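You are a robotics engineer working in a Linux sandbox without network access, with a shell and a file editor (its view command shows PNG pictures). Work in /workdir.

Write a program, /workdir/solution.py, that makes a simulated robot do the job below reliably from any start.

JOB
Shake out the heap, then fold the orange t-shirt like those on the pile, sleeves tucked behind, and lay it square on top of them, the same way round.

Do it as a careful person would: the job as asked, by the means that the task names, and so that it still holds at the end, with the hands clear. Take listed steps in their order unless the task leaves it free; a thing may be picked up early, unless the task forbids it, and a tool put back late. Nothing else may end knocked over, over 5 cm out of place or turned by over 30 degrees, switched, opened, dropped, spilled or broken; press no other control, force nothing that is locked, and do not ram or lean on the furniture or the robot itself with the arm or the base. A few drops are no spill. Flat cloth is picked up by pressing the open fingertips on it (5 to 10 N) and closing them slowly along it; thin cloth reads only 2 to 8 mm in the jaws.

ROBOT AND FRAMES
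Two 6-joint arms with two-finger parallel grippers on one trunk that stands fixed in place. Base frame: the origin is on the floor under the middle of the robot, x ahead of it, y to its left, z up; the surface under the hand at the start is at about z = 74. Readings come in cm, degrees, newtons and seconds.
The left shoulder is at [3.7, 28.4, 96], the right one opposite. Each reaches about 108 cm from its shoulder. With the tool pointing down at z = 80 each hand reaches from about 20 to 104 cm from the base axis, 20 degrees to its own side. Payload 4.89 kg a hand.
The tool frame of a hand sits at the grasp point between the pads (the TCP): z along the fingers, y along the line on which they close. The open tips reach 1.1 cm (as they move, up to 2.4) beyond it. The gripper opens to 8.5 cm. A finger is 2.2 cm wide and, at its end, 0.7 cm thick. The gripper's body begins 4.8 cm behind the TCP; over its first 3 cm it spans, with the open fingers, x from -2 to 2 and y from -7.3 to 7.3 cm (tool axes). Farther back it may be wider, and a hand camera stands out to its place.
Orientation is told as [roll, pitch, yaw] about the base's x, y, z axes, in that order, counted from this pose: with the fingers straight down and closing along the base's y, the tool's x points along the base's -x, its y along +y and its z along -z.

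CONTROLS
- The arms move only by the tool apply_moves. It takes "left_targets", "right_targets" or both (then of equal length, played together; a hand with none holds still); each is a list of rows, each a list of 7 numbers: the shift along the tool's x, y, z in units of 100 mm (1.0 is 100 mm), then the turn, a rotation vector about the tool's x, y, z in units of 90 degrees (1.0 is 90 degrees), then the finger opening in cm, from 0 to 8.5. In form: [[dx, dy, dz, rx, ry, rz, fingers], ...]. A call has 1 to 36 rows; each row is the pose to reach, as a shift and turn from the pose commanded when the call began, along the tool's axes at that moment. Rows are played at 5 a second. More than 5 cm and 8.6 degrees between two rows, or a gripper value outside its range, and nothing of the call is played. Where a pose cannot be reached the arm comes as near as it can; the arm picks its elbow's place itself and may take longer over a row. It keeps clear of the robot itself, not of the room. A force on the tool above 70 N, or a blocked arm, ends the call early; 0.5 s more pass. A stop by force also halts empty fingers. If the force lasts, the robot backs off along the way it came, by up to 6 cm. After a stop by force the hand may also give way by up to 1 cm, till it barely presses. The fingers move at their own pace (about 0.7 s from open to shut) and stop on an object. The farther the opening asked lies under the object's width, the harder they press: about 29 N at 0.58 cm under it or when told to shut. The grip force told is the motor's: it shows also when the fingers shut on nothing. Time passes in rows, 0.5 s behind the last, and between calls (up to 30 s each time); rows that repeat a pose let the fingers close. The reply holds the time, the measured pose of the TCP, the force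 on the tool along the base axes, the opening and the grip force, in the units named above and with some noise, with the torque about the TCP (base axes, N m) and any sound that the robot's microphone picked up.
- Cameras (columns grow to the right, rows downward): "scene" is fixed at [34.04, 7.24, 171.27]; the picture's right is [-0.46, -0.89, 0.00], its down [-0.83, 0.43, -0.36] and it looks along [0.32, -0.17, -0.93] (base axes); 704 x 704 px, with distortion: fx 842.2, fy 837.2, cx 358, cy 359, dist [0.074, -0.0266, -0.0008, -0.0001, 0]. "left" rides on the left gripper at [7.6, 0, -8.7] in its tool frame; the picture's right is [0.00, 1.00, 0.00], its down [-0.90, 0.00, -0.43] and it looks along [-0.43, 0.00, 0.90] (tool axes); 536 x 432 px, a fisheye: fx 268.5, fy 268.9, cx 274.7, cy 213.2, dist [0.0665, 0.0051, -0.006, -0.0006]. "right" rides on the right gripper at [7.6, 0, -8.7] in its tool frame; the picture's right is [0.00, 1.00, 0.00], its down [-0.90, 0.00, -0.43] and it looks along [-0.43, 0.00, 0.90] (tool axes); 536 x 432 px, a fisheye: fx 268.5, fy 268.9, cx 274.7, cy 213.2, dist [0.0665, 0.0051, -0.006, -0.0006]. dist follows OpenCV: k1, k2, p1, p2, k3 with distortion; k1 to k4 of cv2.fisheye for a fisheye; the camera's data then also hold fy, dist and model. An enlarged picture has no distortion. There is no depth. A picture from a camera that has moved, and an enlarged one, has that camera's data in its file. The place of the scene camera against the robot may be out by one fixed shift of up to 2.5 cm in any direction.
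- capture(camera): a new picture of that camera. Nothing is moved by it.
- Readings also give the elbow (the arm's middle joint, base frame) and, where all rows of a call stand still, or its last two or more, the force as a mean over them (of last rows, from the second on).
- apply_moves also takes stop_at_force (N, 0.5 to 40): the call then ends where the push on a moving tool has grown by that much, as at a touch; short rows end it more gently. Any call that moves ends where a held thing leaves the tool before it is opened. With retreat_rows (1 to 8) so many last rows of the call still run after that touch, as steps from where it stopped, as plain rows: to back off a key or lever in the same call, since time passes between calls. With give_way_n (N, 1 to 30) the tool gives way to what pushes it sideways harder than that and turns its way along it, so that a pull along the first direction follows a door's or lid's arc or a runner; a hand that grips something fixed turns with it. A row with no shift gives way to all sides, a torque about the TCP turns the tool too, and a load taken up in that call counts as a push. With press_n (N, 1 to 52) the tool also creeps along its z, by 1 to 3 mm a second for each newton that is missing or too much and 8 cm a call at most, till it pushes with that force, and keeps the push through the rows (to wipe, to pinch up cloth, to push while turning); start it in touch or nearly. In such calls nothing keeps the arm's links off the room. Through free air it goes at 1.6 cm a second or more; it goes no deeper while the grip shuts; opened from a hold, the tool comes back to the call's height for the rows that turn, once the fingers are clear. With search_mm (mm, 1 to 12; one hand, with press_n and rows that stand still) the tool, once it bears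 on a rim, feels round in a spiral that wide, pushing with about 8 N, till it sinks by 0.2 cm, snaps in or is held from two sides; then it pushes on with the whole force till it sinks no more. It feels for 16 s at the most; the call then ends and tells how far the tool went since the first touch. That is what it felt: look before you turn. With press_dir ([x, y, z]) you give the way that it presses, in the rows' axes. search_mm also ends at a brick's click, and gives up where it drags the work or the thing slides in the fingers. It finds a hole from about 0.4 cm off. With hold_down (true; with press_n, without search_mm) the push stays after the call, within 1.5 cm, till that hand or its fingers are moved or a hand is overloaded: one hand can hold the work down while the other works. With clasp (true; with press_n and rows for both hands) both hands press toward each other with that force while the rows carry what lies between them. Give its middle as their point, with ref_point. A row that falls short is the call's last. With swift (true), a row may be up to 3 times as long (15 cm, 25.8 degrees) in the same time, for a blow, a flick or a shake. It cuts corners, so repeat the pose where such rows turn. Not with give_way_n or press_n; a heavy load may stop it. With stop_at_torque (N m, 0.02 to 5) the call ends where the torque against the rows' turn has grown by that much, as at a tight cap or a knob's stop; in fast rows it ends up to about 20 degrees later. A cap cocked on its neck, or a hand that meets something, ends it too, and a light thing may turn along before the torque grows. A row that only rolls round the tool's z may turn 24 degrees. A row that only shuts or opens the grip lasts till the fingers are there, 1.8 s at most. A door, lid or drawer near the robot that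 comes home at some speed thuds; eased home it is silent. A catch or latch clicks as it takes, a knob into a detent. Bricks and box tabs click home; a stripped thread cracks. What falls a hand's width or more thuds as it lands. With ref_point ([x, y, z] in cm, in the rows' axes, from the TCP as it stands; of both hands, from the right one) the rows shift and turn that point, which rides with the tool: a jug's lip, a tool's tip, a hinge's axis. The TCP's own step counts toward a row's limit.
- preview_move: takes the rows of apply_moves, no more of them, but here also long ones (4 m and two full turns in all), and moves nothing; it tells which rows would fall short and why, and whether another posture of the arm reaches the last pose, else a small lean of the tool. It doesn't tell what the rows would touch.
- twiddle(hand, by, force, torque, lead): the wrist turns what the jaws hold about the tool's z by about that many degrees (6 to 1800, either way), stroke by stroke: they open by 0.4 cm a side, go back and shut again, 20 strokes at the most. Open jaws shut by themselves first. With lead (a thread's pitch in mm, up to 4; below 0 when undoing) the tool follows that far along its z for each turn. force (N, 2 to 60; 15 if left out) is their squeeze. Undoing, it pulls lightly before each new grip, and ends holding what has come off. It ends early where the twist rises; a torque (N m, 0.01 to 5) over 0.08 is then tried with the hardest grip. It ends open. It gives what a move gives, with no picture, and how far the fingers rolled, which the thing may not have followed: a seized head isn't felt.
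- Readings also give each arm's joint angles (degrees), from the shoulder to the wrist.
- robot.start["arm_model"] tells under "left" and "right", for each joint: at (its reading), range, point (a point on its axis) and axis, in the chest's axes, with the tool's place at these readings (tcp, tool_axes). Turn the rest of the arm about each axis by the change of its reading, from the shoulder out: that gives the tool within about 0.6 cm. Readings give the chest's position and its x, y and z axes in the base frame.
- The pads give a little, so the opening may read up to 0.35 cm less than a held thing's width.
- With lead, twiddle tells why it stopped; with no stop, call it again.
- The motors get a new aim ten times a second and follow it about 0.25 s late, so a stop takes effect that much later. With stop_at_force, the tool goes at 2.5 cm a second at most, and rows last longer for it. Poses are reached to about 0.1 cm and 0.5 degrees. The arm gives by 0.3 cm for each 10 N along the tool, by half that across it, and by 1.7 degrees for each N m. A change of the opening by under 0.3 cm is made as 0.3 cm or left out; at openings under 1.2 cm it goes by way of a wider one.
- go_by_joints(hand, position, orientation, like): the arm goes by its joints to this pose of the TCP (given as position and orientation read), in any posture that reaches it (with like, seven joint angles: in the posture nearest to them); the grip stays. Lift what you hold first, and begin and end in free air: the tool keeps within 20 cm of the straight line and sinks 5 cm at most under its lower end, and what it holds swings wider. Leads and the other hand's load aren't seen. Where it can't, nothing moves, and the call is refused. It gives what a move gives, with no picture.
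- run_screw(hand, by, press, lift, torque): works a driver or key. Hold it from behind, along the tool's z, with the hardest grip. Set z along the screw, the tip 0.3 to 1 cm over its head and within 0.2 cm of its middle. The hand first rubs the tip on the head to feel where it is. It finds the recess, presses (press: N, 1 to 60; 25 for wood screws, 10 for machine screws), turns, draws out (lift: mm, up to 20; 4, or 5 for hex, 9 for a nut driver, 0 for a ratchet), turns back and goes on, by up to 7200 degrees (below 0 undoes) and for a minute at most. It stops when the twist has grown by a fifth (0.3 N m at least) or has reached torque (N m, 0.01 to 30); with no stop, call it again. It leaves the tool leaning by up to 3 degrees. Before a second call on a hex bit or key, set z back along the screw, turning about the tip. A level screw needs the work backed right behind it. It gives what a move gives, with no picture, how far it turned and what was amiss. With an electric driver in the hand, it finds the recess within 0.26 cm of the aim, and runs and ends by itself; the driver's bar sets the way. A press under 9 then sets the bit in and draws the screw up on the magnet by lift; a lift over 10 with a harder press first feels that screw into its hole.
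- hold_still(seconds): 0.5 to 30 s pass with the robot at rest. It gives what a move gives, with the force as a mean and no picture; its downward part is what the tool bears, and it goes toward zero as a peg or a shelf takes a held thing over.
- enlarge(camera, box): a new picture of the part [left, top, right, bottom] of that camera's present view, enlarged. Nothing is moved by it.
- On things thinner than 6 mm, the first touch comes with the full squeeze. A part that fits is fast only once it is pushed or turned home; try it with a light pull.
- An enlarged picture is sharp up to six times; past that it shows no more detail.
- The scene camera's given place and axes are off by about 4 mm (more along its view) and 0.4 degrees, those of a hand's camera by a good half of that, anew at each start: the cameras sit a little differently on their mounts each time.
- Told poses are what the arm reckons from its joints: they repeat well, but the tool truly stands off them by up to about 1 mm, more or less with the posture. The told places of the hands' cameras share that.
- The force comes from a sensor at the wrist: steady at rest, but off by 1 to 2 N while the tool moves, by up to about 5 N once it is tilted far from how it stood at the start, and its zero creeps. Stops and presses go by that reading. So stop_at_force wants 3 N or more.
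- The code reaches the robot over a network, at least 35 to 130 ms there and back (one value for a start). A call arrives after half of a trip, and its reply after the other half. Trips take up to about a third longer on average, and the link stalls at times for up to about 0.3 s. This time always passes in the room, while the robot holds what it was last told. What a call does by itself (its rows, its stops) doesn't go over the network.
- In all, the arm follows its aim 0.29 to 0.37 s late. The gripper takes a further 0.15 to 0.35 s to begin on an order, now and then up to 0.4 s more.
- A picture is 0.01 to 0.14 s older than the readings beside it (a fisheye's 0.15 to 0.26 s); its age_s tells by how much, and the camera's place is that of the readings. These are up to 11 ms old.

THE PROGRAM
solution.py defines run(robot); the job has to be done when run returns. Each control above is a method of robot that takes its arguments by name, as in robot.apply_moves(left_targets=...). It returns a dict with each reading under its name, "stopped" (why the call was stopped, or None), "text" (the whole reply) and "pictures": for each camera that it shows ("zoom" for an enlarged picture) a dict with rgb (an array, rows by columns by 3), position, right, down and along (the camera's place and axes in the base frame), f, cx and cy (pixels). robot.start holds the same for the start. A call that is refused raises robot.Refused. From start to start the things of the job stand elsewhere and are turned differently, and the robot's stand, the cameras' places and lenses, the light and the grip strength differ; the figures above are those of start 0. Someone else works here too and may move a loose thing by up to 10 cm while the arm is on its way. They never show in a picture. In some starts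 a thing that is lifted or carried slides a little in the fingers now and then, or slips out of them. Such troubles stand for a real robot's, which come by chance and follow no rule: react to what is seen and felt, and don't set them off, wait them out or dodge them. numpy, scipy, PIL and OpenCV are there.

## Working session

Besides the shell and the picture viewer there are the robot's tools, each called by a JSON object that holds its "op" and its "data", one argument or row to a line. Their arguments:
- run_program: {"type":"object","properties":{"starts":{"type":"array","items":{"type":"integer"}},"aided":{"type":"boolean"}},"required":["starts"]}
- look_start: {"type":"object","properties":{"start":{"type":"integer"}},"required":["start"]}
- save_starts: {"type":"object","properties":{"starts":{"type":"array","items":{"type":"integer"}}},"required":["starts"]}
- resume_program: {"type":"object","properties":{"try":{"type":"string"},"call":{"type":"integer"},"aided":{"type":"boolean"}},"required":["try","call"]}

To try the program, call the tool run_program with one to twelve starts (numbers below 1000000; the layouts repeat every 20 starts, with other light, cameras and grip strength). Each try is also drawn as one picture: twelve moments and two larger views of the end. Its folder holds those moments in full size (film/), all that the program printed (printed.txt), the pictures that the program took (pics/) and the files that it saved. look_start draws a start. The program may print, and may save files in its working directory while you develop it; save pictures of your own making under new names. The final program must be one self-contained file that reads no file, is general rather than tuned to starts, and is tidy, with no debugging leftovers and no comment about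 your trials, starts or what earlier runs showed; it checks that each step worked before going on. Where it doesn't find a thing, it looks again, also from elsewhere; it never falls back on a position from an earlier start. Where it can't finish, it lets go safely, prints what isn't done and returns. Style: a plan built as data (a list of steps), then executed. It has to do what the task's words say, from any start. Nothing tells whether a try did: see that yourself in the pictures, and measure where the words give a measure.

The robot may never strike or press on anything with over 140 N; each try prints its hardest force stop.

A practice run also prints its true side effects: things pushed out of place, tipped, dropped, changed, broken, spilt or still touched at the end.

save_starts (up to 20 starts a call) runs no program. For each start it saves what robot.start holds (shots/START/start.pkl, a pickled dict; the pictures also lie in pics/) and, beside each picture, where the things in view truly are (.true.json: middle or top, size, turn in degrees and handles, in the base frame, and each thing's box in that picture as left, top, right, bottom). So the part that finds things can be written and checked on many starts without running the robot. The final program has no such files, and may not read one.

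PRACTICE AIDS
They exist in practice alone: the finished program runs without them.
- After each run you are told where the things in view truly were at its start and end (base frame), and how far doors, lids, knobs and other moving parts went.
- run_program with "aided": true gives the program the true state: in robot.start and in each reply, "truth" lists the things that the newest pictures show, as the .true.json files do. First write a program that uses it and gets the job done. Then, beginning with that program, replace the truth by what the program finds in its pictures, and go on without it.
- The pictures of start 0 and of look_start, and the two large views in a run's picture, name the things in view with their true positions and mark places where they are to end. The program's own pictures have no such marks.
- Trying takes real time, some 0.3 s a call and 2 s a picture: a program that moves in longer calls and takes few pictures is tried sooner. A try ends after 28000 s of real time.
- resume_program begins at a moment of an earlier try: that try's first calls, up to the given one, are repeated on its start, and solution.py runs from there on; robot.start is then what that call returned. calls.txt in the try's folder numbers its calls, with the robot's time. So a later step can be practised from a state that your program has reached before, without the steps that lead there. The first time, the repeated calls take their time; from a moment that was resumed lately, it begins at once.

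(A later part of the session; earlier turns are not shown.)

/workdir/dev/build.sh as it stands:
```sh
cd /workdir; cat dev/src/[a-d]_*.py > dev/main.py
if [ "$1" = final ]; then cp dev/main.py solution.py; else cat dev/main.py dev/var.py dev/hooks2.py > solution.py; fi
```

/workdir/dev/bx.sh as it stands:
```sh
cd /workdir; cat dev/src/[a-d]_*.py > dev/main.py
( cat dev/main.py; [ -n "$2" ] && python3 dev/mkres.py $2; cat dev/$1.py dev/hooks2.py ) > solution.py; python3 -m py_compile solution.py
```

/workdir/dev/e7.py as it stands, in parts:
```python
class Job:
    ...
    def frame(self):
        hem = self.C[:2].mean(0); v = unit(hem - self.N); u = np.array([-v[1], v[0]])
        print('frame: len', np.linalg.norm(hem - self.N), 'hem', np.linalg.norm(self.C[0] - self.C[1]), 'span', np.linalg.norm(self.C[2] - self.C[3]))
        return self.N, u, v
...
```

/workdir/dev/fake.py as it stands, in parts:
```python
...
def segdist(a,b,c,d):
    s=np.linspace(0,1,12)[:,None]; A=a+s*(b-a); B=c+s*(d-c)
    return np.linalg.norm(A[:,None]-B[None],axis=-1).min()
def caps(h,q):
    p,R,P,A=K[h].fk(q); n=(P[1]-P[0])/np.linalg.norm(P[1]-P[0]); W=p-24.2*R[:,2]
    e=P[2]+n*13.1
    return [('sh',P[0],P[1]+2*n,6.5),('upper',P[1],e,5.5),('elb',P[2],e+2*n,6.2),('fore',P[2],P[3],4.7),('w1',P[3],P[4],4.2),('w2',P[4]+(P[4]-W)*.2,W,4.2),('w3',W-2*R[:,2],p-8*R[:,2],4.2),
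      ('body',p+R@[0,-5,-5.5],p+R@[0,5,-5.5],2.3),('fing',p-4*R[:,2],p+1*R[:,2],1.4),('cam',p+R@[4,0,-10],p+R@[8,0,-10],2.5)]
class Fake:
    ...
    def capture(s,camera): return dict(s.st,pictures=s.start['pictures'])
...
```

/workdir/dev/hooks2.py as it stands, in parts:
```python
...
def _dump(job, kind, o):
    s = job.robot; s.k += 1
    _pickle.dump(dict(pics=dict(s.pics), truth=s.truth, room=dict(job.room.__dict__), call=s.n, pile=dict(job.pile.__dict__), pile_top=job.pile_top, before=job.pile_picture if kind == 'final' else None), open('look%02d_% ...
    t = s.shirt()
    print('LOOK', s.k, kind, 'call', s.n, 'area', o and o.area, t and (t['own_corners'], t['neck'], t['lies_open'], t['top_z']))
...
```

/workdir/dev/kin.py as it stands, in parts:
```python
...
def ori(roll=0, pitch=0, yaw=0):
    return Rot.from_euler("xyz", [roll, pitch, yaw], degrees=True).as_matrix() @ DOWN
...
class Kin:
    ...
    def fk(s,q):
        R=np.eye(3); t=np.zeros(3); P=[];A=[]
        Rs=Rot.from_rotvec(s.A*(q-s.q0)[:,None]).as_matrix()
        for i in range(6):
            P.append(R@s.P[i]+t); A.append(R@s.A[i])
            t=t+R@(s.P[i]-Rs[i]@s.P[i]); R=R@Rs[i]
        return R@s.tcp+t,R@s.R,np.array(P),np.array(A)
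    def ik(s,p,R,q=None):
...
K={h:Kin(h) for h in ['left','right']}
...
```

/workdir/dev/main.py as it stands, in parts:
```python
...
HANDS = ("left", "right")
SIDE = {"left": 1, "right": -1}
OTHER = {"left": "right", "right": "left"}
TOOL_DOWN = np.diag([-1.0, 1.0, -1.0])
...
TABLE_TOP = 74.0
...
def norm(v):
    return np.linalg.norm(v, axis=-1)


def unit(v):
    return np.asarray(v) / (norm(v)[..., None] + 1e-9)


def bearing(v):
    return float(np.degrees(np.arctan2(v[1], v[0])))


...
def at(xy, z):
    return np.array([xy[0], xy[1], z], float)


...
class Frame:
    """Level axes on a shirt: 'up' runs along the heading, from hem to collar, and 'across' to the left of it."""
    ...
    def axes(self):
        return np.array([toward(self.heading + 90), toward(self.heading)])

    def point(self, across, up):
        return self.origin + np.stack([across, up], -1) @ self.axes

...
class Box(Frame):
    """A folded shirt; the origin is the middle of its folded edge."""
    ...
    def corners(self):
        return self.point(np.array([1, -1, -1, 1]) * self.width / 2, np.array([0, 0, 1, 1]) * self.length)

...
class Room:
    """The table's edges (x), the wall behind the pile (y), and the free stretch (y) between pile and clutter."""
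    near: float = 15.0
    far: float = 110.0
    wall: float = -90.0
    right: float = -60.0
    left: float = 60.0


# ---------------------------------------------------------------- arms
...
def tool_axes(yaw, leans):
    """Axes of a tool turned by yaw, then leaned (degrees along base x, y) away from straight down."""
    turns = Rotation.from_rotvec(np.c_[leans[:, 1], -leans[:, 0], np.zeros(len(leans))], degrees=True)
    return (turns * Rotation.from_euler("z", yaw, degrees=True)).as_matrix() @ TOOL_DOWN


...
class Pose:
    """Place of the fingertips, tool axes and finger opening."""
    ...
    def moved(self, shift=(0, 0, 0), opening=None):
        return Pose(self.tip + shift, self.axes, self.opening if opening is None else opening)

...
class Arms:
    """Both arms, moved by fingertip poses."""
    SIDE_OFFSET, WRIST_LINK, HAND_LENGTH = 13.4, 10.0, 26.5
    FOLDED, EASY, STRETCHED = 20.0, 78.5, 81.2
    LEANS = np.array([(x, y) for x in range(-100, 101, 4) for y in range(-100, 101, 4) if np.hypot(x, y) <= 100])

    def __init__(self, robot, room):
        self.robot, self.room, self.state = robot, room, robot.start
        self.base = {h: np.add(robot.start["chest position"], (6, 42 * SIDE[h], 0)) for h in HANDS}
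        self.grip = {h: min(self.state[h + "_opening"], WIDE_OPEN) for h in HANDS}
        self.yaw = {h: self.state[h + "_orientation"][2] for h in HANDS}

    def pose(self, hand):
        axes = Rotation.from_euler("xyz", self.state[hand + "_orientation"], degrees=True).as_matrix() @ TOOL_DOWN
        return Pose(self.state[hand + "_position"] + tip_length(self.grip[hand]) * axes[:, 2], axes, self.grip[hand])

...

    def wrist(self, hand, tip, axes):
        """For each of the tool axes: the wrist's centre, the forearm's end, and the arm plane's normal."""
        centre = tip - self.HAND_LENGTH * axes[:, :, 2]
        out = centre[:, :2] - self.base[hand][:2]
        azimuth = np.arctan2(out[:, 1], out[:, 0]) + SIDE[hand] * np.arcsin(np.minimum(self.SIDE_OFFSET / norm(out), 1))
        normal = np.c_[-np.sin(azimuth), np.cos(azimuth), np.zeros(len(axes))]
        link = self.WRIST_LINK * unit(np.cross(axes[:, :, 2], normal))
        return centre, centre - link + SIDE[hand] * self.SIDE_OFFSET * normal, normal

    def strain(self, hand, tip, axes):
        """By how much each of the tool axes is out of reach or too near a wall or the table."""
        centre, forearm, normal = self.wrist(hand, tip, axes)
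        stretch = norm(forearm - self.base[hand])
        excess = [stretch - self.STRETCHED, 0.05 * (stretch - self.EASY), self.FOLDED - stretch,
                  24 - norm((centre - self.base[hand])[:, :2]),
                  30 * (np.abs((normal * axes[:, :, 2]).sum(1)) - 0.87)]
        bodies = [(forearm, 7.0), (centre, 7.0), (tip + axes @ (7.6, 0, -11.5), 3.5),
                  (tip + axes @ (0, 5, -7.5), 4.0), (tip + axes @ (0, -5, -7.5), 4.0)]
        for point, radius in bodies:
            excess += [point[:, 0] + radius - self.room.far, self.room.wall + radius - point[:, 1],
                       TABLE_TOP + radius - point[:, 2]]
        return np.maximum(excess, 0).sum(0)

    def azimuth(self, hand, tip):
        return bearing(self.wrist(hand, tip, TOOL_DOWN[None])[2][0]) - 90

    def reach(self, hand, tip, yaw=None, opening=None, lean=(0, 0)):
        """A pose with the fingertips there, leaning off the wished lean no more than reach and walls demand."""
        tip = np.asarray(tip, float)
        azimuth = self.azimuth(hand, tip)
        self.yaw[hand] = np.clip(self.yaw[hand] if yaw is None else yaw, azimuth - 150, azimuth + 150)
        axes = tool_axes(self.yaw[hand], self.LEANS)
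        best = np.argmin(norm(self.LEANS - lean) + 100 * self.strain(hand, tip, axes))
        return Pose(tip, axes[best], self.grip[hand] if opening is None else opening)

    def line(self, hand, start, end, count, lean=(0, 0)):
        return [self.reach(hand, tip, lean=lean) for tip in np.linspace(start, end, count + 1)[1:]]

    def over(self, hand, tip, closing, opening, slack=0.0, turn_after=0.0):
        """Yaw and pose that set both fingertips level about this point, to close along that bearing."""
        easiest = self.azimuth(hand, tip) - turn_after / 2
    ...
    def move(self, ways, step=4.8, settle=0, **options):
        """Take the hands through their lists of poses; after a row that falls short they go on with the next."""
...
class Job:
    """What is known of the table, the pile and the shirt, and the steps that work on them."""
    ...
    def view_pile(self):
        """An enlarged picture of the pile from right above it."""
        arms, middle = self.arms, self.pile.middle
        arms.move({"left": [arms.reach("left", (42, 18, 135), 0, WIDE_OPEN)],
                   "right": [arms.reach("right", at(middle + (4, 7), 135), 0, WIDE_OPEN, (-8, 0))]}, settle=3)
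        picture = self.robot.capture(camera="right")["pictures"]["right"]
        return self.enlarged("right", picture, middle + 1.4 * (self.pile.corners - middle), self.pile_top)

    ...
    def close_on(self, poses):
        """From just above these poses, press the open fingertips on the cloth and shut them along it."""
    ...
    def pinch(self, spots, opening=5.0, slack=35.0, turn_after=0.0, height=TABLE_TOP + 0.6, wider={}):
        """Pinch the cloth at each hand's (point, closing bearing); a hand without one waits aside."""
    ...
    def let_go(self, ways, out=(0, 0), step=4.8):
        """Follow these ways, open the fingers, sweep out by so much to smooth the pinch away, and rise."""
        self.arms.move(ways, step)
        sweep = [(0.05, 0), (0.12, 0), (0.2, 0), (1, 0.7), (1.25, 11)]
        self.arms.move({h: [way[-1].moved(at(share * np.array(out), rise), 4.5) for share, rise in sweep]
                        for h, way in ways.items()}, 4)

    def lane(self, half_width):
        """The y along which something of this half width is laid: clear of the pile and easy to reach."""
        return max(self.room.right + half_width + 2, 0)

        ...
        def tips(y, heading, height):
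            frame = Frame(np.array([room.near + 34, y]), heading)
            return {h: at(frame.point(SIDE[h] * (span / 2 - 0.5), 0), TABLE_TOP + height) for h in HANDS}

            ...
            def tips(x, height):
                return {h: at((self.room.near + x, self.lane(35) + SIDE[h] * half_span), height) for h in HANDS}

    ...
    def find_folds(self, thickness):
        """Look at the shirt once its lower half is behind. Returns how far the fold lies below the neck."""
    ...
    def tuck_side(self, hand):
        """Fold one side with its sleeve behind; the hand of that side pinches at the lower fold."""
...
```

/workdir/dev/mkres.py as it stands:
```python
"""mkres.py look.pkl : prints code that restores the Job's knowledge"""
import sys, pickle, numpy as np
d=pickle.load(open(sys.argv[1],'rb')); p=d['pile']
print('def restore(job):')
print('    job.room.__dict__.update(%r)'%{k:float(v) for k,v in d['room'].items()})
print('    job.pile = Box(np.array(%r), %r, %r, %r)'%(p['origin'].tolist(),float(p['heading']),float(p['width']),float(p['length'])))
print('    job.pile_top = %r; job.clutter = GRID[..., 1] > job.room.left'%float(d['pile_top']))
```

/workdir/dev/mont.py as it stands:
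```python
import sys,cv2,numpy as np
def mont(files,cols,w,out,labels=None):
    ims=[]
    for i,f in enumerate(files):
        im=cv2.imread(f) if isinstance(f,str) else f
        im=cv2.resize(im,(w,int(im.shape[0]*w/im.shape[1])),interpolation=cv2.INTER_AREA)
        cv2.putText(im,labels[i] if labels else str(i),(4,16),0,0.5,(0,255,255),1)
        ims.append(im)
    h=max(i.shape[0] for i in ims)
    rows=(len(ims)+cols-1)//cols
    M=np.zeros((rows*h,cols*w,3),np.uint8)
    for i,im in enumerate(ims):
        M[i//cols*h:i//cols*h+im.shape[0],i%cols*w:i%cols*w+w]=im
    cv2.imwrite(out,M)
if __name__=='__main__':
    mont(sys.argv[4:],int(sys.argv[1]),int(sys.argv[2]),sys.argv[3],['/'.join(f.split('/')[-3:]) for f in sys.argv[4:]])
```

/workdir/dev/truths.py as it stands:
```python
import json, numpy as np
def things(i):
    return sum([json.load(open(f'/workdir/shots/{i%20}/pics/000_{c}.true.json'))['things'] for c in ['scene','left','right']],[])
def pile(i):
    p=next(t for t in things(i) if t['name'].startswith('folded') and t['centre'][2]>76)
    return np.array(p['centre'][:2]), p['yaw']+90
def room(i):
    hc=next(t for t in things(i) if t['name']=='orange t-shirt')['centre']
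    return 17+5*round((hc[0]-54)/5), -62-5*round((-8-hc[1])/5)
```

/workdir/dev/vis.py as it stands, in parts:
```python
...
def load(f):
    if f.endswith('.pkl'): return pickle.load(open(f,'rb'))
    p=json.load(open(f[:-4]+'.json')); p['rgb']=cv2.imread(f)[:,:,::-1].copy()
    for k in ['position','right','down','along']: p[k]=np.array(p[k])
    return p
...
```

```bash
cd /workdir; cat > dev/x3.py <<'E'
STRICT = False
def configure(robot): pass
def final(job):
    job.view_pile(); _dump(job, 'final', None)
def release(job, ends, up, sweep=3.5, out=(0, 0), opening=4.0):
    sign = {'left': -1, 'right': 1}
    job.arms.move({h: [e.moved(at(sign[h] * s * sweep * up + s * np.array(out), rise), opening) for s, rise in [(0, -0.2), (0.06, -0.4), (0.12, -0.4), (1, -0.4), (1, 3), (0.5, 11)]] for h, e in ends.items()}, 4)
def drag(job, target, a, H):
    arms, neck, depth, top = job.arms, job.neck, job.fold_depth, job.pile_top
    holds = {'left': (-a, 3 - depth), 'right': (-11, -4.5)}
    job.pinch({h: (neck.point(*holds[h]), neck.heading) for h in HANDS}, 5.5, 0, 90, TABLE_TOP + 1.1, wider={'left': 1.5})
    def station(share, z):
        f = Frame(neck.origin + share * (target.origin - neck.origin), neck.heading + min(1, 2 * share) * (target.heading - neck.heading))
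        return {h: arms.reach(h, at(f.point(*holds[h]), z), f.heading - 90) for h in HANDS}
    st = [station(0.1, TABLE_TOP + H), station(0.5, TABLE_TOP + H)]
    arms.move({h: [s[h] for s in st] for h in HANDS}, 3)
    job.robot.capture(camera='scene')
    st = [station(0.8, TABLE_TOP + H), station(1, top + 2.3)]
    arms.move({h: [s[h] for s in st] for h in HANDS}, 3)
    job.robot.capture(camera='scene')
    release(job, st[-1], target.axes[1])
def tuck_on_pile(job, neck):
    arms, top = job.arms, job.pile_top
    out, up = neck.axes
    points = {'right': neck.point(12.3, -5), 'left': neck.point(12.6, 3.2 - job.fold_depth)}
    job.pinch({h: (point, neck.heading) for h, point in points.items()}, 4.0, 0, 90, top + 0.6, wider={'left': 1})
    inward = {'right': 21, 'left': 16}
    hang = {h: at(point - inward[h] * out + 1.0 * up, top + inward[h] + 1) for h, point in points.items()}
    arms.move({h: arms.line(h, at(points[h], top + 2), hang[h], 3) for h in HANDS}, 4)
    job.robot.capture(camera='scene')
    ways = {h: arms.line(h, hang[h], at(points[h], top + 2.2), 3) for h in HANDS}
    arms.move(ways, 3.5)
    release(job, {h: w[-1] for h, w in ways.items()}, up, 3, 0.5 * out)
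def run(robot):
    global NEAR_WIDER
    NEAR_WIDER = 1.5
    job = Job(robot); restore(job); job.pile_top = 77.9
    job.neck = Frame(np.array([70, job.lane(31)]), 0)
    job.fold_depth = job.find_folds(1.2)
    job.tuck_side('left'); job.tuck_side('right')
    pile = Frame(job.pile.middle, job.pile.heading + 1.2)
    target = Frame(pile.point(0, (job.fold_depth - 1.3) / 2), pile.heading)
    drag(job, target, 8, 11)
    final(job)
    tuck_on_pile(job, target)
    final(job)
E
sh dev/bx.sh x3 runs/017_start38/look06_foldlowerhalf.pkl
```

```text
(no output)
```

{"op": "resume_program", "data": {
  "try": "017_start38",
  "call": 69,
  "aided": true
}}

```text
start 38: the program crashed; ended at 228 s after 45 calls; force stops 0; side effects: team tee is still touched; picture: runs/018_start38/film.png
truly, at the start (base frame, cm): orange t-shirt middle [64.9, -21.2, 78.4], its own corners (two of the hem, then the upper outer ends) [[74.2, -20.4, 74.4], [63.8, -23.1, 74.2], [72.9, -8.7, 75.2], [71.7, -27.2, 74.1]], the middle of its top edge [53.9, -18.1, 74.5], 12% lying open; folded orange t-shirt middle [53.3, -51.6, 76.9], turned -99.0 degrees; folded orange t-shirt middle [54.8, -51.5, 74.9], turned -102.0 degrees
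truly, at the end (base frame, cm): orange t-shirt middle [48.4, -44.6, 77.9], its own corners (two of the hem, then the upper outer ends) [[45.9, -30.5, 74.2], [52.3, -39.9, 78.5], [59.6, -43.1, 78.3], [54.7, -36.1, 75.3]], the middle of its top edge [69.1, -49.8, 78.1], 37% lying open; folded orange t-shirt middle [53.4, -52.4, 76.9], turned -97.0 degrees; folded orange t-shirt middle [54.9, -52.2, 74.9], turned -100.0 degrees; white shirt tub middle [92.8, -55.1, 78.2], turned -93.0 degrees
                                                                            
                                                                                                                                                                                                       
                                                                                                                                                                                                       
                                                                                                                                                                                                       
                                                                                                                                                                                                       
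                                                                                                                                                                                                       
                                                                                                                                                                                                       

Traceback (most recent call last):
  File "solution.py", line 972, in run
    spy = _Spy(robot); configure(spy); _run(spy)
                                       ~~~~^^^^^
  File "solution.py", line 913, in run
    drag(job, target, 8, 11)
    ~~~~^^^^^^^^^^^^^^^^^^^^
  File "solution.py", line 891, in drag
    release(job, st[-1], target.axes[1])
    ~~~~~~~^^^^^^^^^^^^^^^^^^^^^^^^^^^^^
  File "solution.py", line 877, in release
    job.arms.move({h: [e.moved(at(sign[h] * s * sweep * up + s * np.array(out), rise), opening) for s, rise in [(0, -0.2), (0.06, -0.4), (0.12, -0.4), (1, -0.4), (1, 3), (0.5, 11)]] for h, e in ends.items()}, 4)
    ~~~~~~~~~~~~~^^^^^^^^^^^^^^^^^^^^^^^^^^^^^^^^^^^^^^^^^^^^^^^^^^^^^^^^^^^^^^^^^^^^^^^^^^^^^^^^^^^^^^^^^^^^^^^^^^^^^^^^^^^^^^^^^^^^^^^^^^^^^^^^^^^^^^^^^^^^^^^^^^^^^^^^^^^^^^^^^^^^^^^^^^^^^^^^^^^^^^^^^^^^^^^^^^
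  File "solution.py", line 269, in move
    raise Setback("the arms cannot follow their way")
<run_path>.Setback: the arms cannot follow their way
```

```bash
cd /workdir; grep -v '^ *$' runs/018_*/printed.txt | grep -E '#(2[5-9]|3[0-4]) |LOOK|FLAW' | cut -c1-380; ls runs/018_start38/pics | tail; python3 dev/mont.py 2 700 /tmp/w/b.png runs/018_*/pics/*scene.png runs/018_*/film/11*
```

```text
LOOK 1  call 4 area 1720.625 ([[59.5, 22.9, 74.1], [61.4, -17.9, 74.1], [61.8, -23.3, 76.8], [57.8, 30.7, 75.3]], [70.8, 2.8, 74.3], 0.5, 77.5)
LOOK 2  call 14 area 1276.9375 ([[49.2, 2.3, 74.1], [60.8, -16.4, 74.1], [61.3, -21.9, 76.7], [59.7, 1.2, 75.5]], [69.7, 2.4, 74.2], 0.38, 79.3)
LOOK 3  call 24 area 916.25 ([[49.2, 2.3, 74.1], [55.9, 1.9, 76.6], [57.5, -2.7, 75.4], [59.1, 1.3, 75.3]], [68.6, 1.5, 75.4], 0.27, 80.7)
FLAW the right side is not folded straight
   #25 rows 18 t 203.3 +4.9 real 2 L [35.4, -4.3, 83.8] [0, 0, -95] o7.01 F[0.0, -0.1, 0.2] R [63.6, -9.4, 84.2] [0, 0, -95] o5.52 F[0.0, 0.3, 0.6]  
   #26 rows 3 t 204.7 +1.4 real 6 L [35.6, -4.2, 76.8] [0, 0, -94] o7.01 F[-0.2, 0.0, 2.9] R [63.5, -9.6, 77.0] [0, 0, -95] o5.52 F[-0.1, 0.2, 0.4]  
   #27 rows 8 t 208.1 +3.4 real 23 L [35.7, -4.3, 77.4] [0, 0, -94] o0.60 F[6.3, -0.1, 6.7] R [63.3, -9.5, 76.8] [0, 0, -95] o0.41 F[-8.0, -0.8, 10.6] {'press_n': 7} 
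   #28 rows 12 t 211.3 +3.2 real 19 L [35.7, -28.5, 87.0] [0, 0, -100] o0.48 F[5.7, -1.7, -0.6] R [62.8, -36.4, 87.1] [0, 0, -100] o0.41 F[-6.2, 2.0, -0.2]  
   #30 rows 10 t 214.2 +2.9 real 19 L [35.8, -54.6, 82.2] [19, -29, -105] o0.48 F[8.9, 0.5, -1.4] R [63.2, -63.2, 82.5] [10, -14, -101] o0.36 F[-7.2, 2.0, 0.7]  
   #32 rows 8 t 215.9 +1.7 real 11 L [34.0, -54.8, 81.6] [19, -29, -105] o4.01 F[1.7, 0.3, -1.6] R [67.1, -64.0, 82.0] [12, -14, -102] o3.96 F[0.2, -0.8, 0.2]   left hand out of reach, approached as far as the arm can: row 4 (row 4: the arm would meet the other arm; short by 1.8 cm and 0.0 degrees)
   #33 rows 4 t 216.8 +0.9 real 5 L [33.9, -54.8, 81.6] [19, -29, -105] o4.01 F[1.7, 0.4, -1.7] R [66.8, -63.9, 85.3] [11, -14, -102] o3.96 F[0.3, 0.0, 0.3]   left hand out of reach, approached as far as the arm can: row 1 (row 1: the arm would meet the other arm; short by 3.7 cm and 0.0 degrees)
   #34 rows 4 t 217.9 +1.1 real 6 L [33.9, -54.8, 82.0] [19, -29, -105] o4.01 F[1.8, 0.7, -1.8] R [66.6, -63.9, 86.6] [11, -14, -101] o3.96 F[0.5, -0.3, -0.3]   left hand out of reach, approached as far as the arm can: row 1 (row 1: the arm would meet the other arm; short by 2.7 cm and 0.0 degrees)
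117_left.json
117_left.png
118_right.json
118_right.png
119_zoom.json
119_zoom.png
125_scene.json
125_scene.png
127_scene.json
127_scene.png
```

View /workdir/runs/018_start38/film.png

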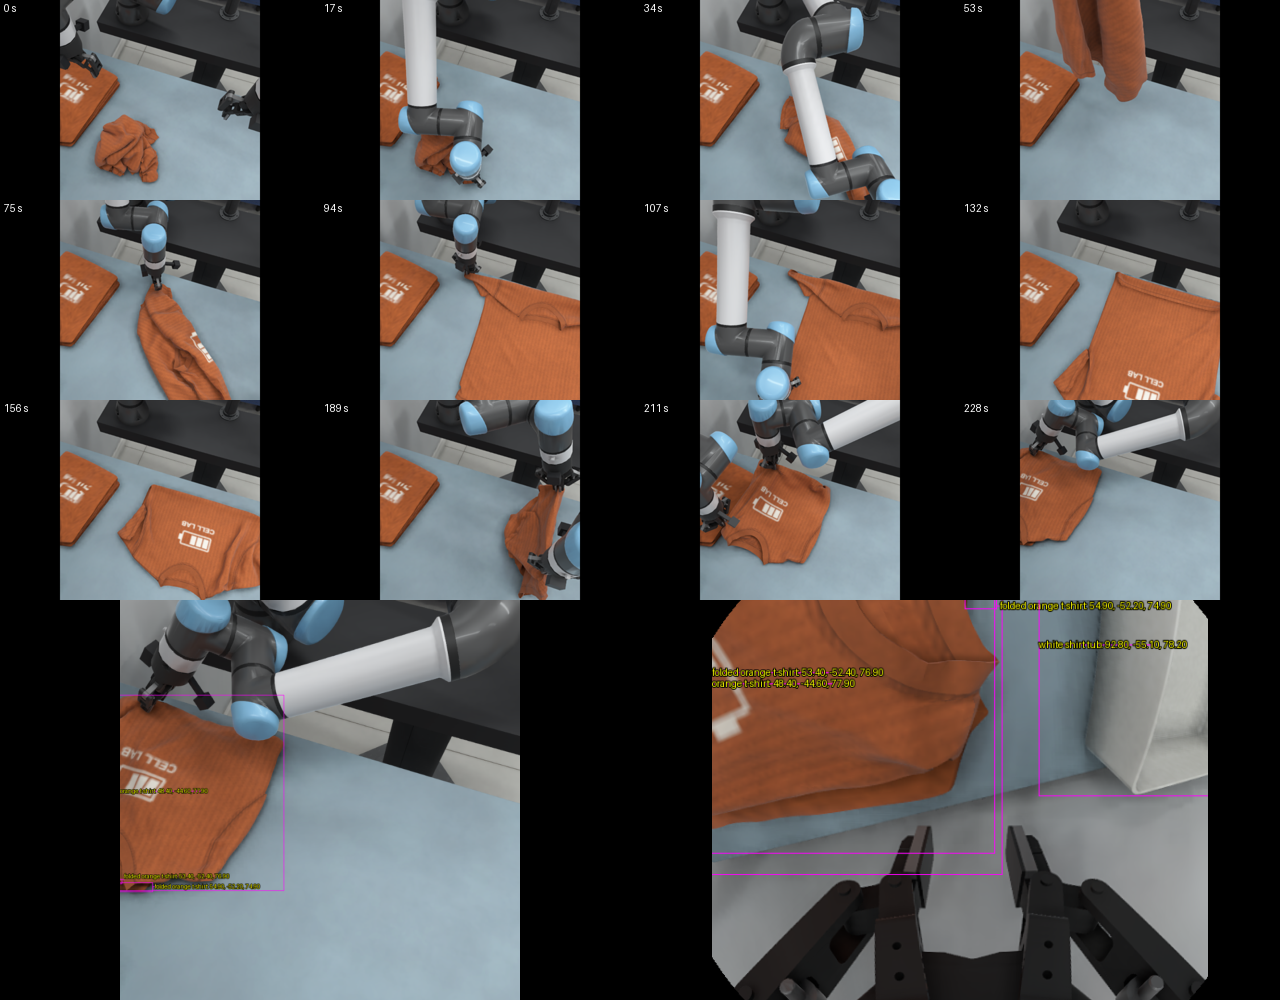

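```bash
cd /workdir; cat > /tmp/w/c.py <<'E'
import sys; sys.path.insert(0,'/workdir/dev')
from fake import *
from kin import ori
def st(L,Lo,R,Ro):
    q={}
    for h,p,o in (('left',L,Lo),('right',R,Ro)):
        qq=K[h].q0.copy()
        p0,R0,_,_=K[h].fk(qq); R1=ori(*o)
        for s in np.linspace(0,1,15):
            Rs=Rot.from_rotvec(s*Rot.from_matrix(R1@R0.T).as_rotvec()).as_matrix()@R0
            qq,e,P=K[h].ik(p0+s*(np.array(p)-p0),Rs,qq)
        q[h]=qq; print(h,np.degrees(qq).round(),P.round().tolist())
    C={h:caps(h,q[h]) for h in K}
    print(sorted([(round(float(segdist(a[1],a[2],b[1],b[2])-a[3]-b[3]),1),a[0],b[0]) for a in C['left'] for b in C['right']])[:6])
st([24.8,-40.3,83.4],[-29,-35,-76],[24.1,-55.4,89.3],[25,20,95])
st([28.4,-40.3,82.0],[-29,-34,-76],[27.6,-55.5,82.2],[26,20,96])
st([33.9,-54.8,82.0],[19,-29,-105],[66.6,-63.9,86.6],[11,-14,-101])
st([35.8,-54.6,82.2],[19,-29,-105],[63.2,-63.2,82.5],[10,-14,-101])
E
python3 /tmp/w/c.py; grep -h "meet the other\|near the other\|meet" runs/*/printed.txt | sed -E 's/F\[[^]]*\]//g' | awk '{k=$9 $10 $11} !(k in s){s[k]=1; print}' | cut -c1-330 | head -20; grep -v '^ *$' runs/017_start11/printed.txt | grep -E '#(20[6-9]|21[0-6]) ' | cut -c1-400
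```

```text
left [ 57.  51.  80. 156.  52. -19.] [[6.0, 42.0, 96.0], [-6.0, 35.0, 96.0], [23.0, 14.0, 123.0], [39.0, -11.0, 97.0], [28.0, -18.0, 97.0], [30.0, -32.0, 94.0]]
right [ -39.  -22.  151.  123.  121. -128.] [[6.0, -42.0, 96.0], [15.0, -31.0, 96.0], [-6.0, -32.0, 135.0], [18.0, -51.0, 111.0], [26.0, -41.0, 111.0], [30.0, -50.0, 101.0]]
[(2.6, 'body', 'sh'), (3.4, 'w3', 'sh'), (3.6, 'body', 'upper'), (5.0, 'cam', 'sh'), (5.3, 'w3', 'upper'), (6.2, 'w2', 'sh')]
left [ 55.  54.  77. 152.  51. -22.] [[6.0, 42.0, 96.0], [-5.0, 34.0, 96.0], [25.0, 13.0, 121.0], [42.0, -11.0, 96.0], [32.0, -18.0, 96.0], [33.0, -32.0, 92.0]]
right [ -34.   -0.  151.  142.  121. -123.] [[6.0, -42.0, 96.0], [14.0, -31.0, 96.0], [6.0, -41.0, 138.0], [22.0, -52.0, 104.0], [29.0, -41.0, 104.0], [33.0, -51.0, 94.0]]
[(6.9, 'body', 'sh'), (7.4, 'w3', 'w1'), (7.4, 'w3', 'w2'), (8.0, 'body', 'upper'), (8.0, 'w3', 'w3'), (8.4, 'w3', 'sh')]
left [ 66.  73.  35. 142.  88. -34.] [[6.0, 42.0, 96.0], [-7.0, 36.0, 96.0], [22.0, 5.0, 109.0], [37.0, -29.0, 96.0], [26.0, -34.0, 96.0], [31.0, -47.0, 94.0]]
right [-28.  27. 106. 148. 100.  70.] [[6.0, -42.0, 96.0], [13.0, -30.0, 96.0], [23.0, -50.0, 134.0], [49.0, -64.0, 107.0], [55.0, -53.0, 107.0], [65.0, -60.0, 100.0]]
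[(1.9, 'w2', 'sh'), (2.3, 'w2', 'upper'), (2.7, 'w1', 'upper'), (3.2, 'w1', 'sh'), (4.4, 'w3', 'upper'), (10.3, 'w3', 'sh')]
left [ 65.  73.  34. 141.  87. -35.] [[6.0, 42.0, 96.0], [-6.0, 36.0, 96.0], [23.0, 5.0, 108.0], [39.0, -29.0, 97.0], [27.0, -34.0, 97.0], [33.0, -47.0, 94.0]]
right [-29.  28. 113. 155. 100.  70.] [[6.0, -42.0, 96.0], [13.0, -30.0, 96.0], [24.0, -51.0, 134.0], [46.0, -63.0, 103.0], [52.0, -52.0, 103.0], [61.0, -59.0, 96.0]]
[(3.2, 'w2', 'sh'), (3.5, 'w2', 'upper'), (3.8, 'w1', 'upper'), (4.5, 'w1', 'sh'), (5.2, 'w3', 'upper'), (11.0, 'w3', 'w2')]
   #339 rows 3 t 685.4 +1.2 real 3 L [24.7, 24.0, 77.6] [0, 28, 28] o5.04  R [21.2, -19.2, 78.5] [0, -24, -57] o5.01    right hand out of reach, approached as far as the arm can: row 2 (row 2: the arm would meet the robot's body; short by 0.8 cm and 0.0 degrees)
   #340 rows 1 t 686.5 +1.1 real 5 L [24.6, 23.9, 76.6] [0, 28, 28] o5.13  R [21.2, -19.2, 78.5] [0, -24, -57] o5.01    right hand out of reach, approached as far as the arm can: row 1 (row 1: the arm would meet the robot's body; short by 2.0 cm and 0.0 degrees)
   #139 rows 9 t 307.3 +1.7 real 27 L [24.8, -40.2, 81.4] [-29, -35, -76] o3.93  R [24.1, -55.4, 81.8] [25, 20, 95] o3.99   stopped in row 6 (left hand): the arm was blocked (arm near the other arm); the commanded  left hand out of reach, approached as far as the arm can: row 6 (row 6: the arm would meet the other arm; short by 
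Could not transfer stopped in row 6 (left hand): the arm was blocked (arm near the other arm); the commanded pose is now the measured one
   #141 rows 7 t 309.9 +1.7 real 17 L [24.8, -40.3, 83.5] [-29, -35, -76] o4.53  R [24.0, -55.4, 85.8] [25, 20, 95] o4.47    left hand out of reach, approached as far as the arm can: row 5 (row 5: the arm would meet the other arm; short by 2.0 cm and 0.0 degrees)
   #189 rows 21 t 354.8 +0.9 real 3 L [24.9, -40.0, 83.7] [-29, -34, -76] o5.19  R [25.6, -51.8, 102.0] [19, 18, 84] o5.28    left hand out of reach, approached as far as the arm can: row 1 (row 1: the arm would meet the other arm; short by 4.3 cm and 6.0 degrees)
   #190 rows 21 t 355.7 +0.9 real 2 L [24.9, -39.9, 83.8] [-29, -34, -76] o5.19  R [25.9, -51.5, 102.3] [19, 18, 84] o5.28    left hand out of reach, approached as far as the arm can: row 1 (row 1: the arm would meet the other arm; short by 4.3 cm and 6.0 degrees)
   #191 rows 21 t 356.6 +0.9 real 2 L [24.9, -39.8, 84.0] [-29, -34, -76] o5.19  R [25.9, -51.4, 102.4] [18, 18, 83] o5.28    left hand out of reach, approached as far as the arm can: row 1 (row 1: the arm would meet the other arm; short by 4.3 cm and 6.0 degrees)
   #193 rows 21 t 358.3 +0.9 real 2 L [24.9, -39.7, 84.0] [-29, -34, -76] o5.19  R [25.9, -51.3, 102.5] [18, 18, 83] o5.28    left hand out of reach, approached as far as the arm can: row 1 (row 1: the arm would meet the other arm; short by 4.2 cm and 6.0 degrees)
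   #200 rows 21 t 364.5 +0.9 real 3 L [25.0, -39.6, 84.2] [-29, -34, -75] o5.19  R [25.9, -51.2, 102.6] [18, 18, 83] o5.28    left hand out of reach, approached as far as the arm can: row 1 (row 1: the arm would meet the other arm; short by 4.1 cm and 6.0 degrees)
   #204 rows 7 t 369.1 +1.4 real 2 L [25.0, -39.5, 84.6] [-29, -34, -75] o4.53  R [26.0, -51.2, 103.5] [18, 18, 83] o4.47    left hand out of reach, approached as far as the arm can: row 4 (row 4: the arm would meet the other arm; short by 0.4 cm and 0.0 degrees)
   #138 rows 9 t 311.3 +1.7 real 25 L [24.2, -35.2, 81.3] [-24, -35, -81] o4.08  R [23.6, -47.7, 81.5] [21, 20, 92] o4.08    right hand out of reach, approached as far as the arm can: row 5 (row 5: the arm would meet the robot's body; short by 0.6 cm and 0.0 degrees)
   #32 rows 8 t 215.9 +1.7 real 11 L [34.0, -54.8, 81.6] [19, -29, -105] o4.01  R [67.1, -64.0, 82.0] [12, -14, -102] o3.96    left hand out of reach, approached as far as the arm can: row 4 (row 4: the arm would meet the other arm; short by 1.8 cm and 0.0 degrees)
   #33 rows 4 t 216.8 +0.9 real 5 L [33.9, -54.8, 81.6] [19, -29, -105] o4.01  R [66.8, -63.9, 85.3] [11, -14, -102] o3.96    left hand out of reach, approached as far as the arm can: row 1 (row 1: the arm would meet the other arm; short by 3.7 cm and 0.0 degrees)
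   #206 rows 15 t 498.4 +4.2 real 3 L [28.1, 25.9, 83.5] [0, 24, 34] o5.04 F[3.4, 0.1, 1.8] R [27.6, -17.8, 83.8] [0, 0, -40] o5.00 F[-0.1, 0.6, -0.3]  
   #207 rows 3 t 499.7 +1.3 real 4 L [28.0, 25.8, 76.6] [0, 24, 34] o5.08 F[2.8, 0.0, 7.3] R [27.6, -17.4, 76.7] [0, 0, -40] o5.04 F[-0.9, -0.1, 1.2]  
   #208 rows 8 t 502.0 +2.3 real 16 L [28.4, 25.9, 76.9] [0, 24, 34] o0.40 F[3.2, -2.5, 6.4] R [27.6, -17.4, 76.9] [0, 0, -40] o0.60 F[-0.9, 2.2, 7.0] {'press_n': 7} 
   #209 rows 21 t 507.2 +5.2 real 35 L [90.0, 24.0, 146.1] [-55, -36, 52] o0.32 F[-0.1, -1.6, -1.2] R [90.3, -16.5, 145.5] [63, -30, -59] o0.48 F[-0.3, -1.6, -2.4]  
   #210 rows 11 t 509.5 +2.3 real 13 L [90.0, 28.1, 146.1] [-55, -36, 52] o0.36 F[0.4, -0.9, -2.5] R [90.4, -20.6, 145.5] [63, -30, -59] o0.00 F[0.3, -1.5, -1.1] {'stop_at_force': 3} stopped in row 10 (right hand): the held thing left the tool; the commanded pose is now th
   #211 rows 19 t 511.6 +2.1 real 11 L [89.8, 28.1, 151.6] [-55, -36, 52] o0.32 F[0.7, -1.1, -2.3] R [90.2, -20.6, 152.0] [64, -30, -59] o0.00 F[-0.2, -1.7, -1.0]   left hand out of reach, approached as far as the arm can: row 2 (row 2: joint 3 at its end (1 is at the shoulder); short by 1.2 cm and 0.0 degrees)
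   #212 rows 17 t 512.5 +0.9 real 4 L [89.7, 28.0, 151.7] [-55, -36, 52] o0.32 F[0.2, -1.1, -2.0] R [90.2, -20.6, 152.0] [64, -30, -59] o0.00 F[0.0, -1.8, -1.0]   left hand out of reach, approached as far as the arm can: row 1 (row 1: joint 3 at its end (1 is at the shoulder); short by 4.4 cm and 0.0 degrees) right hand out of reach, approached as far as the arm can: row 1 (row 1: joint 3 at its e
   #213 rows 16 t 514.3 +1.8 real 8 L [89.7, 28.1, 151.8] [-55, -37, 52] o0.32 F[0.5, -1.3, -1.6] R [90.1, -20.5, 152.2] [64, -30, -58] o0.00 F[-0.1, -2.3, -1.3]   left hand out of reach, approached as far as the arm can: row 1 (row 1: joint 3 at its end (1 is at the shoulder); short by 3.6 cm and 7.0 degrees) right hand out of reach, approached as far as the arm can: row 1 (row 1: joint 3 at its 
   #214 rows 16 t 515.4 +1.1 real 5 L [89.4, 27.9, 152.0] [-54, -38, 51] o0.32 F[0.9, -0.8, -2.4] R [89.6, -20.0, 152.6] [63, -33, -56] o0.00 F[-0.1, -1.6, -0.6]   left hand out of reach, approached as far as the arm can: row 1 (row 1: joint 3 at its end (1 is at the shoulder); short by 1.4 cm and 6.0 degrees) right hand out of reach, approached as far as the arm can: row 1 (row 1: joint 3 at its 
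   #215 rows 16 t 516.4 +1.0 real 5 L [89.2, 27.9, 152.2] [-54, -39, 50] o0.32 F[0.6, -1.0, -2.2] R [89.2, -19.6, 153.0] [62, -36, -54] o0.00 F[0.0, -1.7, -1.0]   left hand out of reach, approached as far as the arm can: row 1 (row 1: joint 3 at its end (1 is at the shoulder); short by 1.3 cm and 5.0 degrees) right hand out of reach, approached as far as the arm can: row 1 (row 1: joint 3 at its e
   #216 rows 16 t 517.5 +1.1 real 5 L [89.0, 27.8, 152.3] [-53, -40, 48] o0.32 F[1.2, -1.6, -1.7] R [88.9, -19.3, 153.2] [61, -37, -53] o0.00 F[-0.1, -1.8, -0.9]   left hand out of reach, approached as far as the arm can: row 1 (row 1: joint 3 at its end (1 is at the shoulder); short by 1.2 cm and 5.0 degrees) right hand out of reach, approached as far as the arm can: row 1 (row 1: joint 3 at its 
```

```bash
cd /workdir; cp -r dev/src dev/src_v017; python3 - <<'E'
import re
p='dev/src/b_arms.py'; s=open(p).read()
old=s[s.index("    def wrist(self"):s.index("    def line(self")]
new='''    def wrist(self, hand, tip, axes):
        """For each of the tool axes: the wrist's centre, the forearm's end, and the step aside from there."""
        centre = tip - self.HAND_LENGTH * axes[:, :, 2]
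        out = centre[:, :2] - self.base[hand][:2]
        azimuth = np.arctan2(out[:, 1], out[:, 0]) + SIDE[hand] * np.arcsin(np.minimum(self.SIDE_OFFSET / norm(out), 1))
        normal = np.c_[-np.sin(azimuth), np.cos(azimuth), np.zeros(len(axes))]
        aside = -SIDE[hand] * self.SIDE_OFFSET * normal
        return centre, centre - self.WRIST_LINK * unit(np.cross(axes[:, :, 2], normal)) - aside, aside

    def skeleton(self, hand, pose):
        """Points along an arm in this pose, and its thickness there."""
        centre, forearm, aside = (part[0] for part in self.wrist(hand, pose.tip, pose.axes[None]))
        base = self.base[hand]
        stretch, along = norm(forearm - base), unit(forearm - base)
        ahead = min((stretch ** 2 + self.UPPER_ARM ** 2 - self.FOREARM ** 2) / (2 * stretch), self.UPPER_ARM)
        elbow = base + ahead * along + np.sqrt(self.UPPER_ARM ** 2 - ahead ** 2) * unit((0, 0, 1) - along[2] * along)
        joints = [(base, 7.5), (base + 1.15 * aside, 6.5), (elbow + aside, 6), (elbow, 6), (forearm, 4.5),
                  (forearm + aside, 4.5), (centre, 5), (pose.tip, 3)]
        joints = np.array([np.r_[point, radius] for point, radius in joints])
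        balls = np.linspace(joints[:-1], joints[1:], 9).reshape(-1, 4)
        return balls[:, :3], balls[:, 3]

    def strain(self, hand, tip, axes, beside=None):
        """By how much each of the tool axes is out of reach or too near a wall, the table or the other hand's arm."""
        centre, forearm, aside = self.wrist(hand, tip, axes)
        stretch = norm(forearm - self.base[hand])
        excess = [stretch - self.STRETCHED, 0.05 * (stretch - self.EASY), self.FOLDED - stretch,
                  24 - norm((centre - self.base[hand])[:, :2]),
                  30 * (np.abs((unit(aside) * axes[:, :, 2]).sum(1)) - 0.87)]
        hand_parts = [(tip + axes @ (7.6, 0, -11.5), 3.5), (tip + axes @ (0, 5, -7.5), 4), (tip + axes @ (0, -5, -7.5), 4)]
        for point, radius in [(forearm, 7), (centre, 7)] + hand_parts:
            floor = np.where(point[:, 1] < self.room.right - 2, self.room.pile_top, TABLE_TOP)
            excess += [point[:, 0] + radius - self.room.far, self.room.wall + radius - point[:, 1],
                       floor + radius - point[:, 2]]
        if beside:
            balls, radii = self.skeleton(OTHER[hand], beside)
            wrist_parts = [forearm, forearm + aside, (forearm + aside + centre) / 2, centre - 2 * axes[:, :, 2],
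                           centre + 5 * axes[:, :, 2], centre + 12 * axes[:, :, 2]]
            for point, radius in [(point, 4.3) for point in wrist_parts] + hand_parts:
                excess.append(radius + self.CLEARANCE - (norm(point[:, None] - balls) - radii).min(1))
        return np.maximum(excess, 0).sum(0)

    def azimuth(self, hand, tip):
        return bearing(self.wrist(hand, tip, TOOL_DOWN[None])[2][0]) + 90 * SIDE[hand]

    def reach(self, hand, tip, yaw=None, opening=None, lean=(0, 0), beside=None):
        """A pose with the fingertips there, leaning off the wished lean no more than reach and room demand."""
        tip = np.asarray(tip, float)
        azimuth = self.azimuth(hand, tip)
        self.yaw[hand] = np.clip(self.yaw[hand] if yaw is None else yaw, azimuth - 150, azimuth + 150)
        axes = tool_axes(self.yaw[hand], self.LEANS)
        best = np.argmin(norm(self.LEANS - lean) + 100 * self.strain(hand, tip, axes, beside))
        return Pose(tip, axes[best], self.grip[hand] if opening is None else opening)

'''
s=s.replace(old,new)
s=s.replace("    SIDE_OFFSET, WRIST_LINK, HAND_LENGTH = 13.4, 10.0, 26.5\n    FOLDED, EASY, STRETCHED = 20.0, 78.5, 81.2\n","    UPPER_ARM, FOREARM, SIDE_OFFSET, WRIST_LINK, HAND_LENGTH = 42.5, 39.2, 13.4, 10.0, 26.5\n    FOLDED, EASY, STRETCHED, CLEARANCE = 20.0, 78.5, 81.2, 3.8\n")
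open(p,'w').write(s)
p='dev/src/a_base.py'; s=open(p).read()
s=s.replace("    left: float = 60.0\n","    left: float = 60.0\n    pile_top: float = TABLE_TOP + 4\n")
open(p,'w').write(s)
E
cat > /tmp/w/r2.py <<'E'
import sys; sys.path.insert(0,'/workdir/dev')
import os; os.system('sh /workdir/dev/build.sh')
from main import *
import truths, pickle
class R: pass
def lean(p): return np.degrees(np.arcsin(p.axes[:2,2])).round().tolist()
for i in range(20):
    c,h=truths.pile(i); f=Frame(c,h); r=R(); r.start=pickle.load(open(f'/workdir/shots/{i}/start.pkl','rb'))
    near,wall=truths.room(i); b=Box(f.point(0,-18),h,28,36)
    arms=Arms(r,Room(near,near+80,b.corners[:,1].min()-2.5,b.corners[:,1].max()+2,60,77.9))
    out=[]
    for yaw in (0,-90):
        rp=arms.reach('right',at(f.point(-13.5,10.5),80),h,0)
        for a in np.arange(-15,0,0.5):
            tip=at(f.point(a,-15),80); lp=arms.reach('left',tip,h+yaw,0,beside=rp)
            if arms.strain('left',tip,lp.axes[None],rp)[0]<0.2: break
        out+=[a,lean(lp)]
    out+=['R',lean(rp)]
    rp=arms.reach('right',at(f.point(-8.5,12),100),h,0)
    for a in np.arange(-9,10,0.5):
        tip=at(f.point(a,-14),78+13-a); lp=arms.reach('left',tip,h,0,beside=rp)
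        if arms.strain('left',tip,lp.axes[None],rp)[0]<0.2: break
    print(i,*out,'tuck',a,lean(lp))
E
python3 /tmp/w/r2.py
```

```text
0 -14.0 [4.0, -44.0] -15.0 [11.0, -44.0] R [0.0, -36.0] tuck -9.0 [11.0, -36.0]
1 -15.0 [4.0, -40.0] -15.0 [4.0, -40.0] R [-0.0, -36.0] tuck -9.0 [0.0, -32.0]
2 -15.0 [-7.0, -44.0] -15.0 [-7.0, -48.0] R [-0.0, -36.0] tuck -9.0 [-8.0, -32.0]
3 -14.0 [0.0, -44.0] -15.0 [15.0, -39.0] R [0.0, -32.0] tuck -9.0 [8.0, -32.0]
4 -8.0 [11.0, -44.0] -8.5 [11.0, -48.0] R [0.0, -40.0] tuck -9.0 [10.0, -55.0]
5 -13.0 [15.0, -39.0] -14.0 [11.0, -48.0] R [0.0, -12.0] tuck -9.0 [7.0, -44.0]
6 -15.0 [-0.0, -44.0] -15.0 [4.0, -40.0] R [0.0, -40.0] tuck -9.0 [0.0, -36.0]
7 -13.5 [-4.0, -44.0] -15.0 [-4.0, -48.0] R [0.0, -40.0] tuck -9.0 [-7.0, -40.0]
8 -15.0 [-4.0, -44.0] -15.0 [-4.0, -44.0] R [-0.0, -36.0] tuck -9.0 [-4.0, -32.0]
9 -14.0 [-4.0, -44.0] -15.0 [0.0, -48.0] R [0.0, -40.0] tuck -9.0 [-4.0, -36.0]
10 -14.0 [0.0, -44.0] -15.0 [0.0, -36.0] R [0.0, -32.0] tuck -9.0 [0.0, -32.0]
11 -14.0 [0.0, -44.0] -15.0 [7.0, -40.0] R [0.0, -36.0] tuck -9.0 [0.0, -36.0]
12 -13.5 [4.0, -44.0] -14.0 [4.0, -48.0] R [-0.0, -36.0] tuck -9.0 [-7.0, -48.0]
13 -14.0 [0.0, -44.0] -15.0 [0.0, -44.0] R [0.0, -40.0] tuck -9.0 [-4.0, -36.0]
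14 -14.0 [0.0, -44.0] -15.0 [0.0, -40.0] R [0.0, -36.0] tuck -9.0 [-8.0, -32.0]
15 -15.0 [7.0, -44.0] -15.0 [7.0, -44.0] R [0.0, -40.0] tuck -9.0 [0.0, -36.0]
16 -5.5 [-4.0, -44.0] -6.5 [0.0, -48.0] R [0.0, -40.0] tuck -8.0 [0.0, -76.0]
17 -14.5 [4.0, -44.0] -15.0 [11.0, -40.0] R [0.0, -40.0] tuck -9.0 [-0.0, -36.0]
18 -12.5 [11.0, -44.0] -13.0 [11.0, -48.0] R [-4.0, -32.0] tuck -9.0 [11.0, -48.0]
19 -2.0 [-4.0, -44.0] -3.0 [0.0, -48.0] R [0.0, -36.0] tuck -4.5 [-3.0, -68.0]
```

```bash
cd /workdir; cat > dev/x3.py <<'E'
STRICT = False
def configure(robot): pass
def final(job):
    job.view_pile(); _dump(job, 'final', None)
def both(arms, tips, yaw, leans=None, opening=None):
    leans = leans or dict.fromkeys(HANDS, (0, 0))
    right = arms.reach('right', tips['right'], yaw, opening, leans['right'])
    return {'left': arms.reach('left', tips['left'], yaw, opening, leans['left'], right), 'right': right}
def ways(st): return {h: [s[h] for s in st] for h in HANDS}
def pinch2(job, frame, holds, z, leans=None):
    arms = job.arms
    st = [both(arms, {h: at(frame.point(*holds[h]), z + dz) for h in HANDS}, frame.heading, leans, 3.5) for dz in (25, 7, 0)]
    st[-1]['left'].opening = 5
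    arms.move(ways(st[:2])); job.close_on(st[-1])
def drag(job, target):
    arms, neck, depth, top = job.arms, job.neck, job.fold_depth, job.pile_top
    holds = {'left': (-13.4, 3 - depth), 'right': (-13.2, -6.5)}
    pinch2(job, neck, holds, TABLE_TOP + 0.6)
    def station(f, across, z, up=0, lean=0):
        return both(arms, {h: at(f.point(holds[h][0] + across, holds[h][1] + up), z) for h in HANDS}, f.heading, dict.fromkeys(HANDS, (0, lean)))
    st = [station(neck, 7, 82.7, 0.5), station(neck, 21, 96, 1.5), station(neck, 3, 80), station(target, 33, 85, 0, -12)]
    arms.move(ways(st), 3.5)
    job.robot.capture(camera='scene')
    st = [station(target, 24, 87, 0, -16), station(target, 10, 85, 0, -24), station(target, 1, top + 2, 0, -24)]
    job.let_go(ways(st), -1.5 * target.axes[0], 3)
def tuck_on_pile(job, neck):
    arms, top, depth = job.arms, job.pile_top, job.fold_depth
    holds = {'left': (12.3, 3 - depth), 'right': (12.3, -6.5)}
    pinch2(job, neck, holds, top + 0.6)
    def station(across, z, up=0):
        return both(arms, {h: at(neck.point(holds[h][0] + across, holds[h][1] + up), top + z) for h in HANDS}, neck.heading, {'left': (0, -20), 'right': (0, 0)})
    arms.move(ways([station(-7, 8.7, 0.5), station(-14, 15.3, 1), station(-21, 22, 1.5)]), 4)
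    job.robot.capture(camera='scene')
    job.let_go(ways([station(-14.5, 15.3, 1), station(-8, 8.7, 0.5), station(-1.5, 2)]), 4 * neck.axes[0], 3.5)
def run(robot):
    job = Job(robot); restore(job); job.pile_top = job.room.pile_top = 77.9
    job.neck = Frame(np.array([70, job.lane(31)]), 0)
    job.fold_depth = job.find_folds(1.2)
    pile = Frame(job.pile.middle, job.pile.heading + 1.2)
    target = Frame(pile.point(0, (job.fold_depth - 1.3) / 2), pile.heading)
    drag(job, target)
    final(job)
    tuck_on_pile(job, target)
    final(job)
E
sh dev/bx.sh x3 runs/017_start38/look06_foldlowerhalf.pkl
```

```text
(no output)
```

{"op": "resume_program", "data": {
  "try": "017_start38",
  "call": 69,
  "aided": true
}}

```text
start 38: the program ran to its end; ended at 203 s after 24 calls; force stops 0; side effects: none; picture: runs/019_start38/film.png
truly, at the start (base frame, cm): orange t-shirt middle [64.9, -21.2, 78.4], its own corners (two of the hem, then the upper outer ends) [[74.2, -20.4, 74.4], [63.8, -23.1, 74.2], [72.9, -8.7, 75.2], [71.7, -27.2, 74.1]], the middle of its top edge [53.9, -18.1, 74.5], 12% lying open; folded orange t-shirt middle [53.3, -51.6, 76.9], turned -99.0 degrees; folded orange t-shirt middle [54.8, -51.5, 74.9], turned -102.0 degrees
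truly, at the end (base frame, cm): orange t-shirt middle [48.0, -50.4, 80.0], its own corners (two of the hem, then the upper outer ends) [[42.3, -36.9, 78.1], [56.5, -47.3, 79.6], [57.8, -45.0, 78.1], [53.1, -45.4, 80.5]], the middle of its top edge [67.7, -51.2, 78.1], 26% lying open
```

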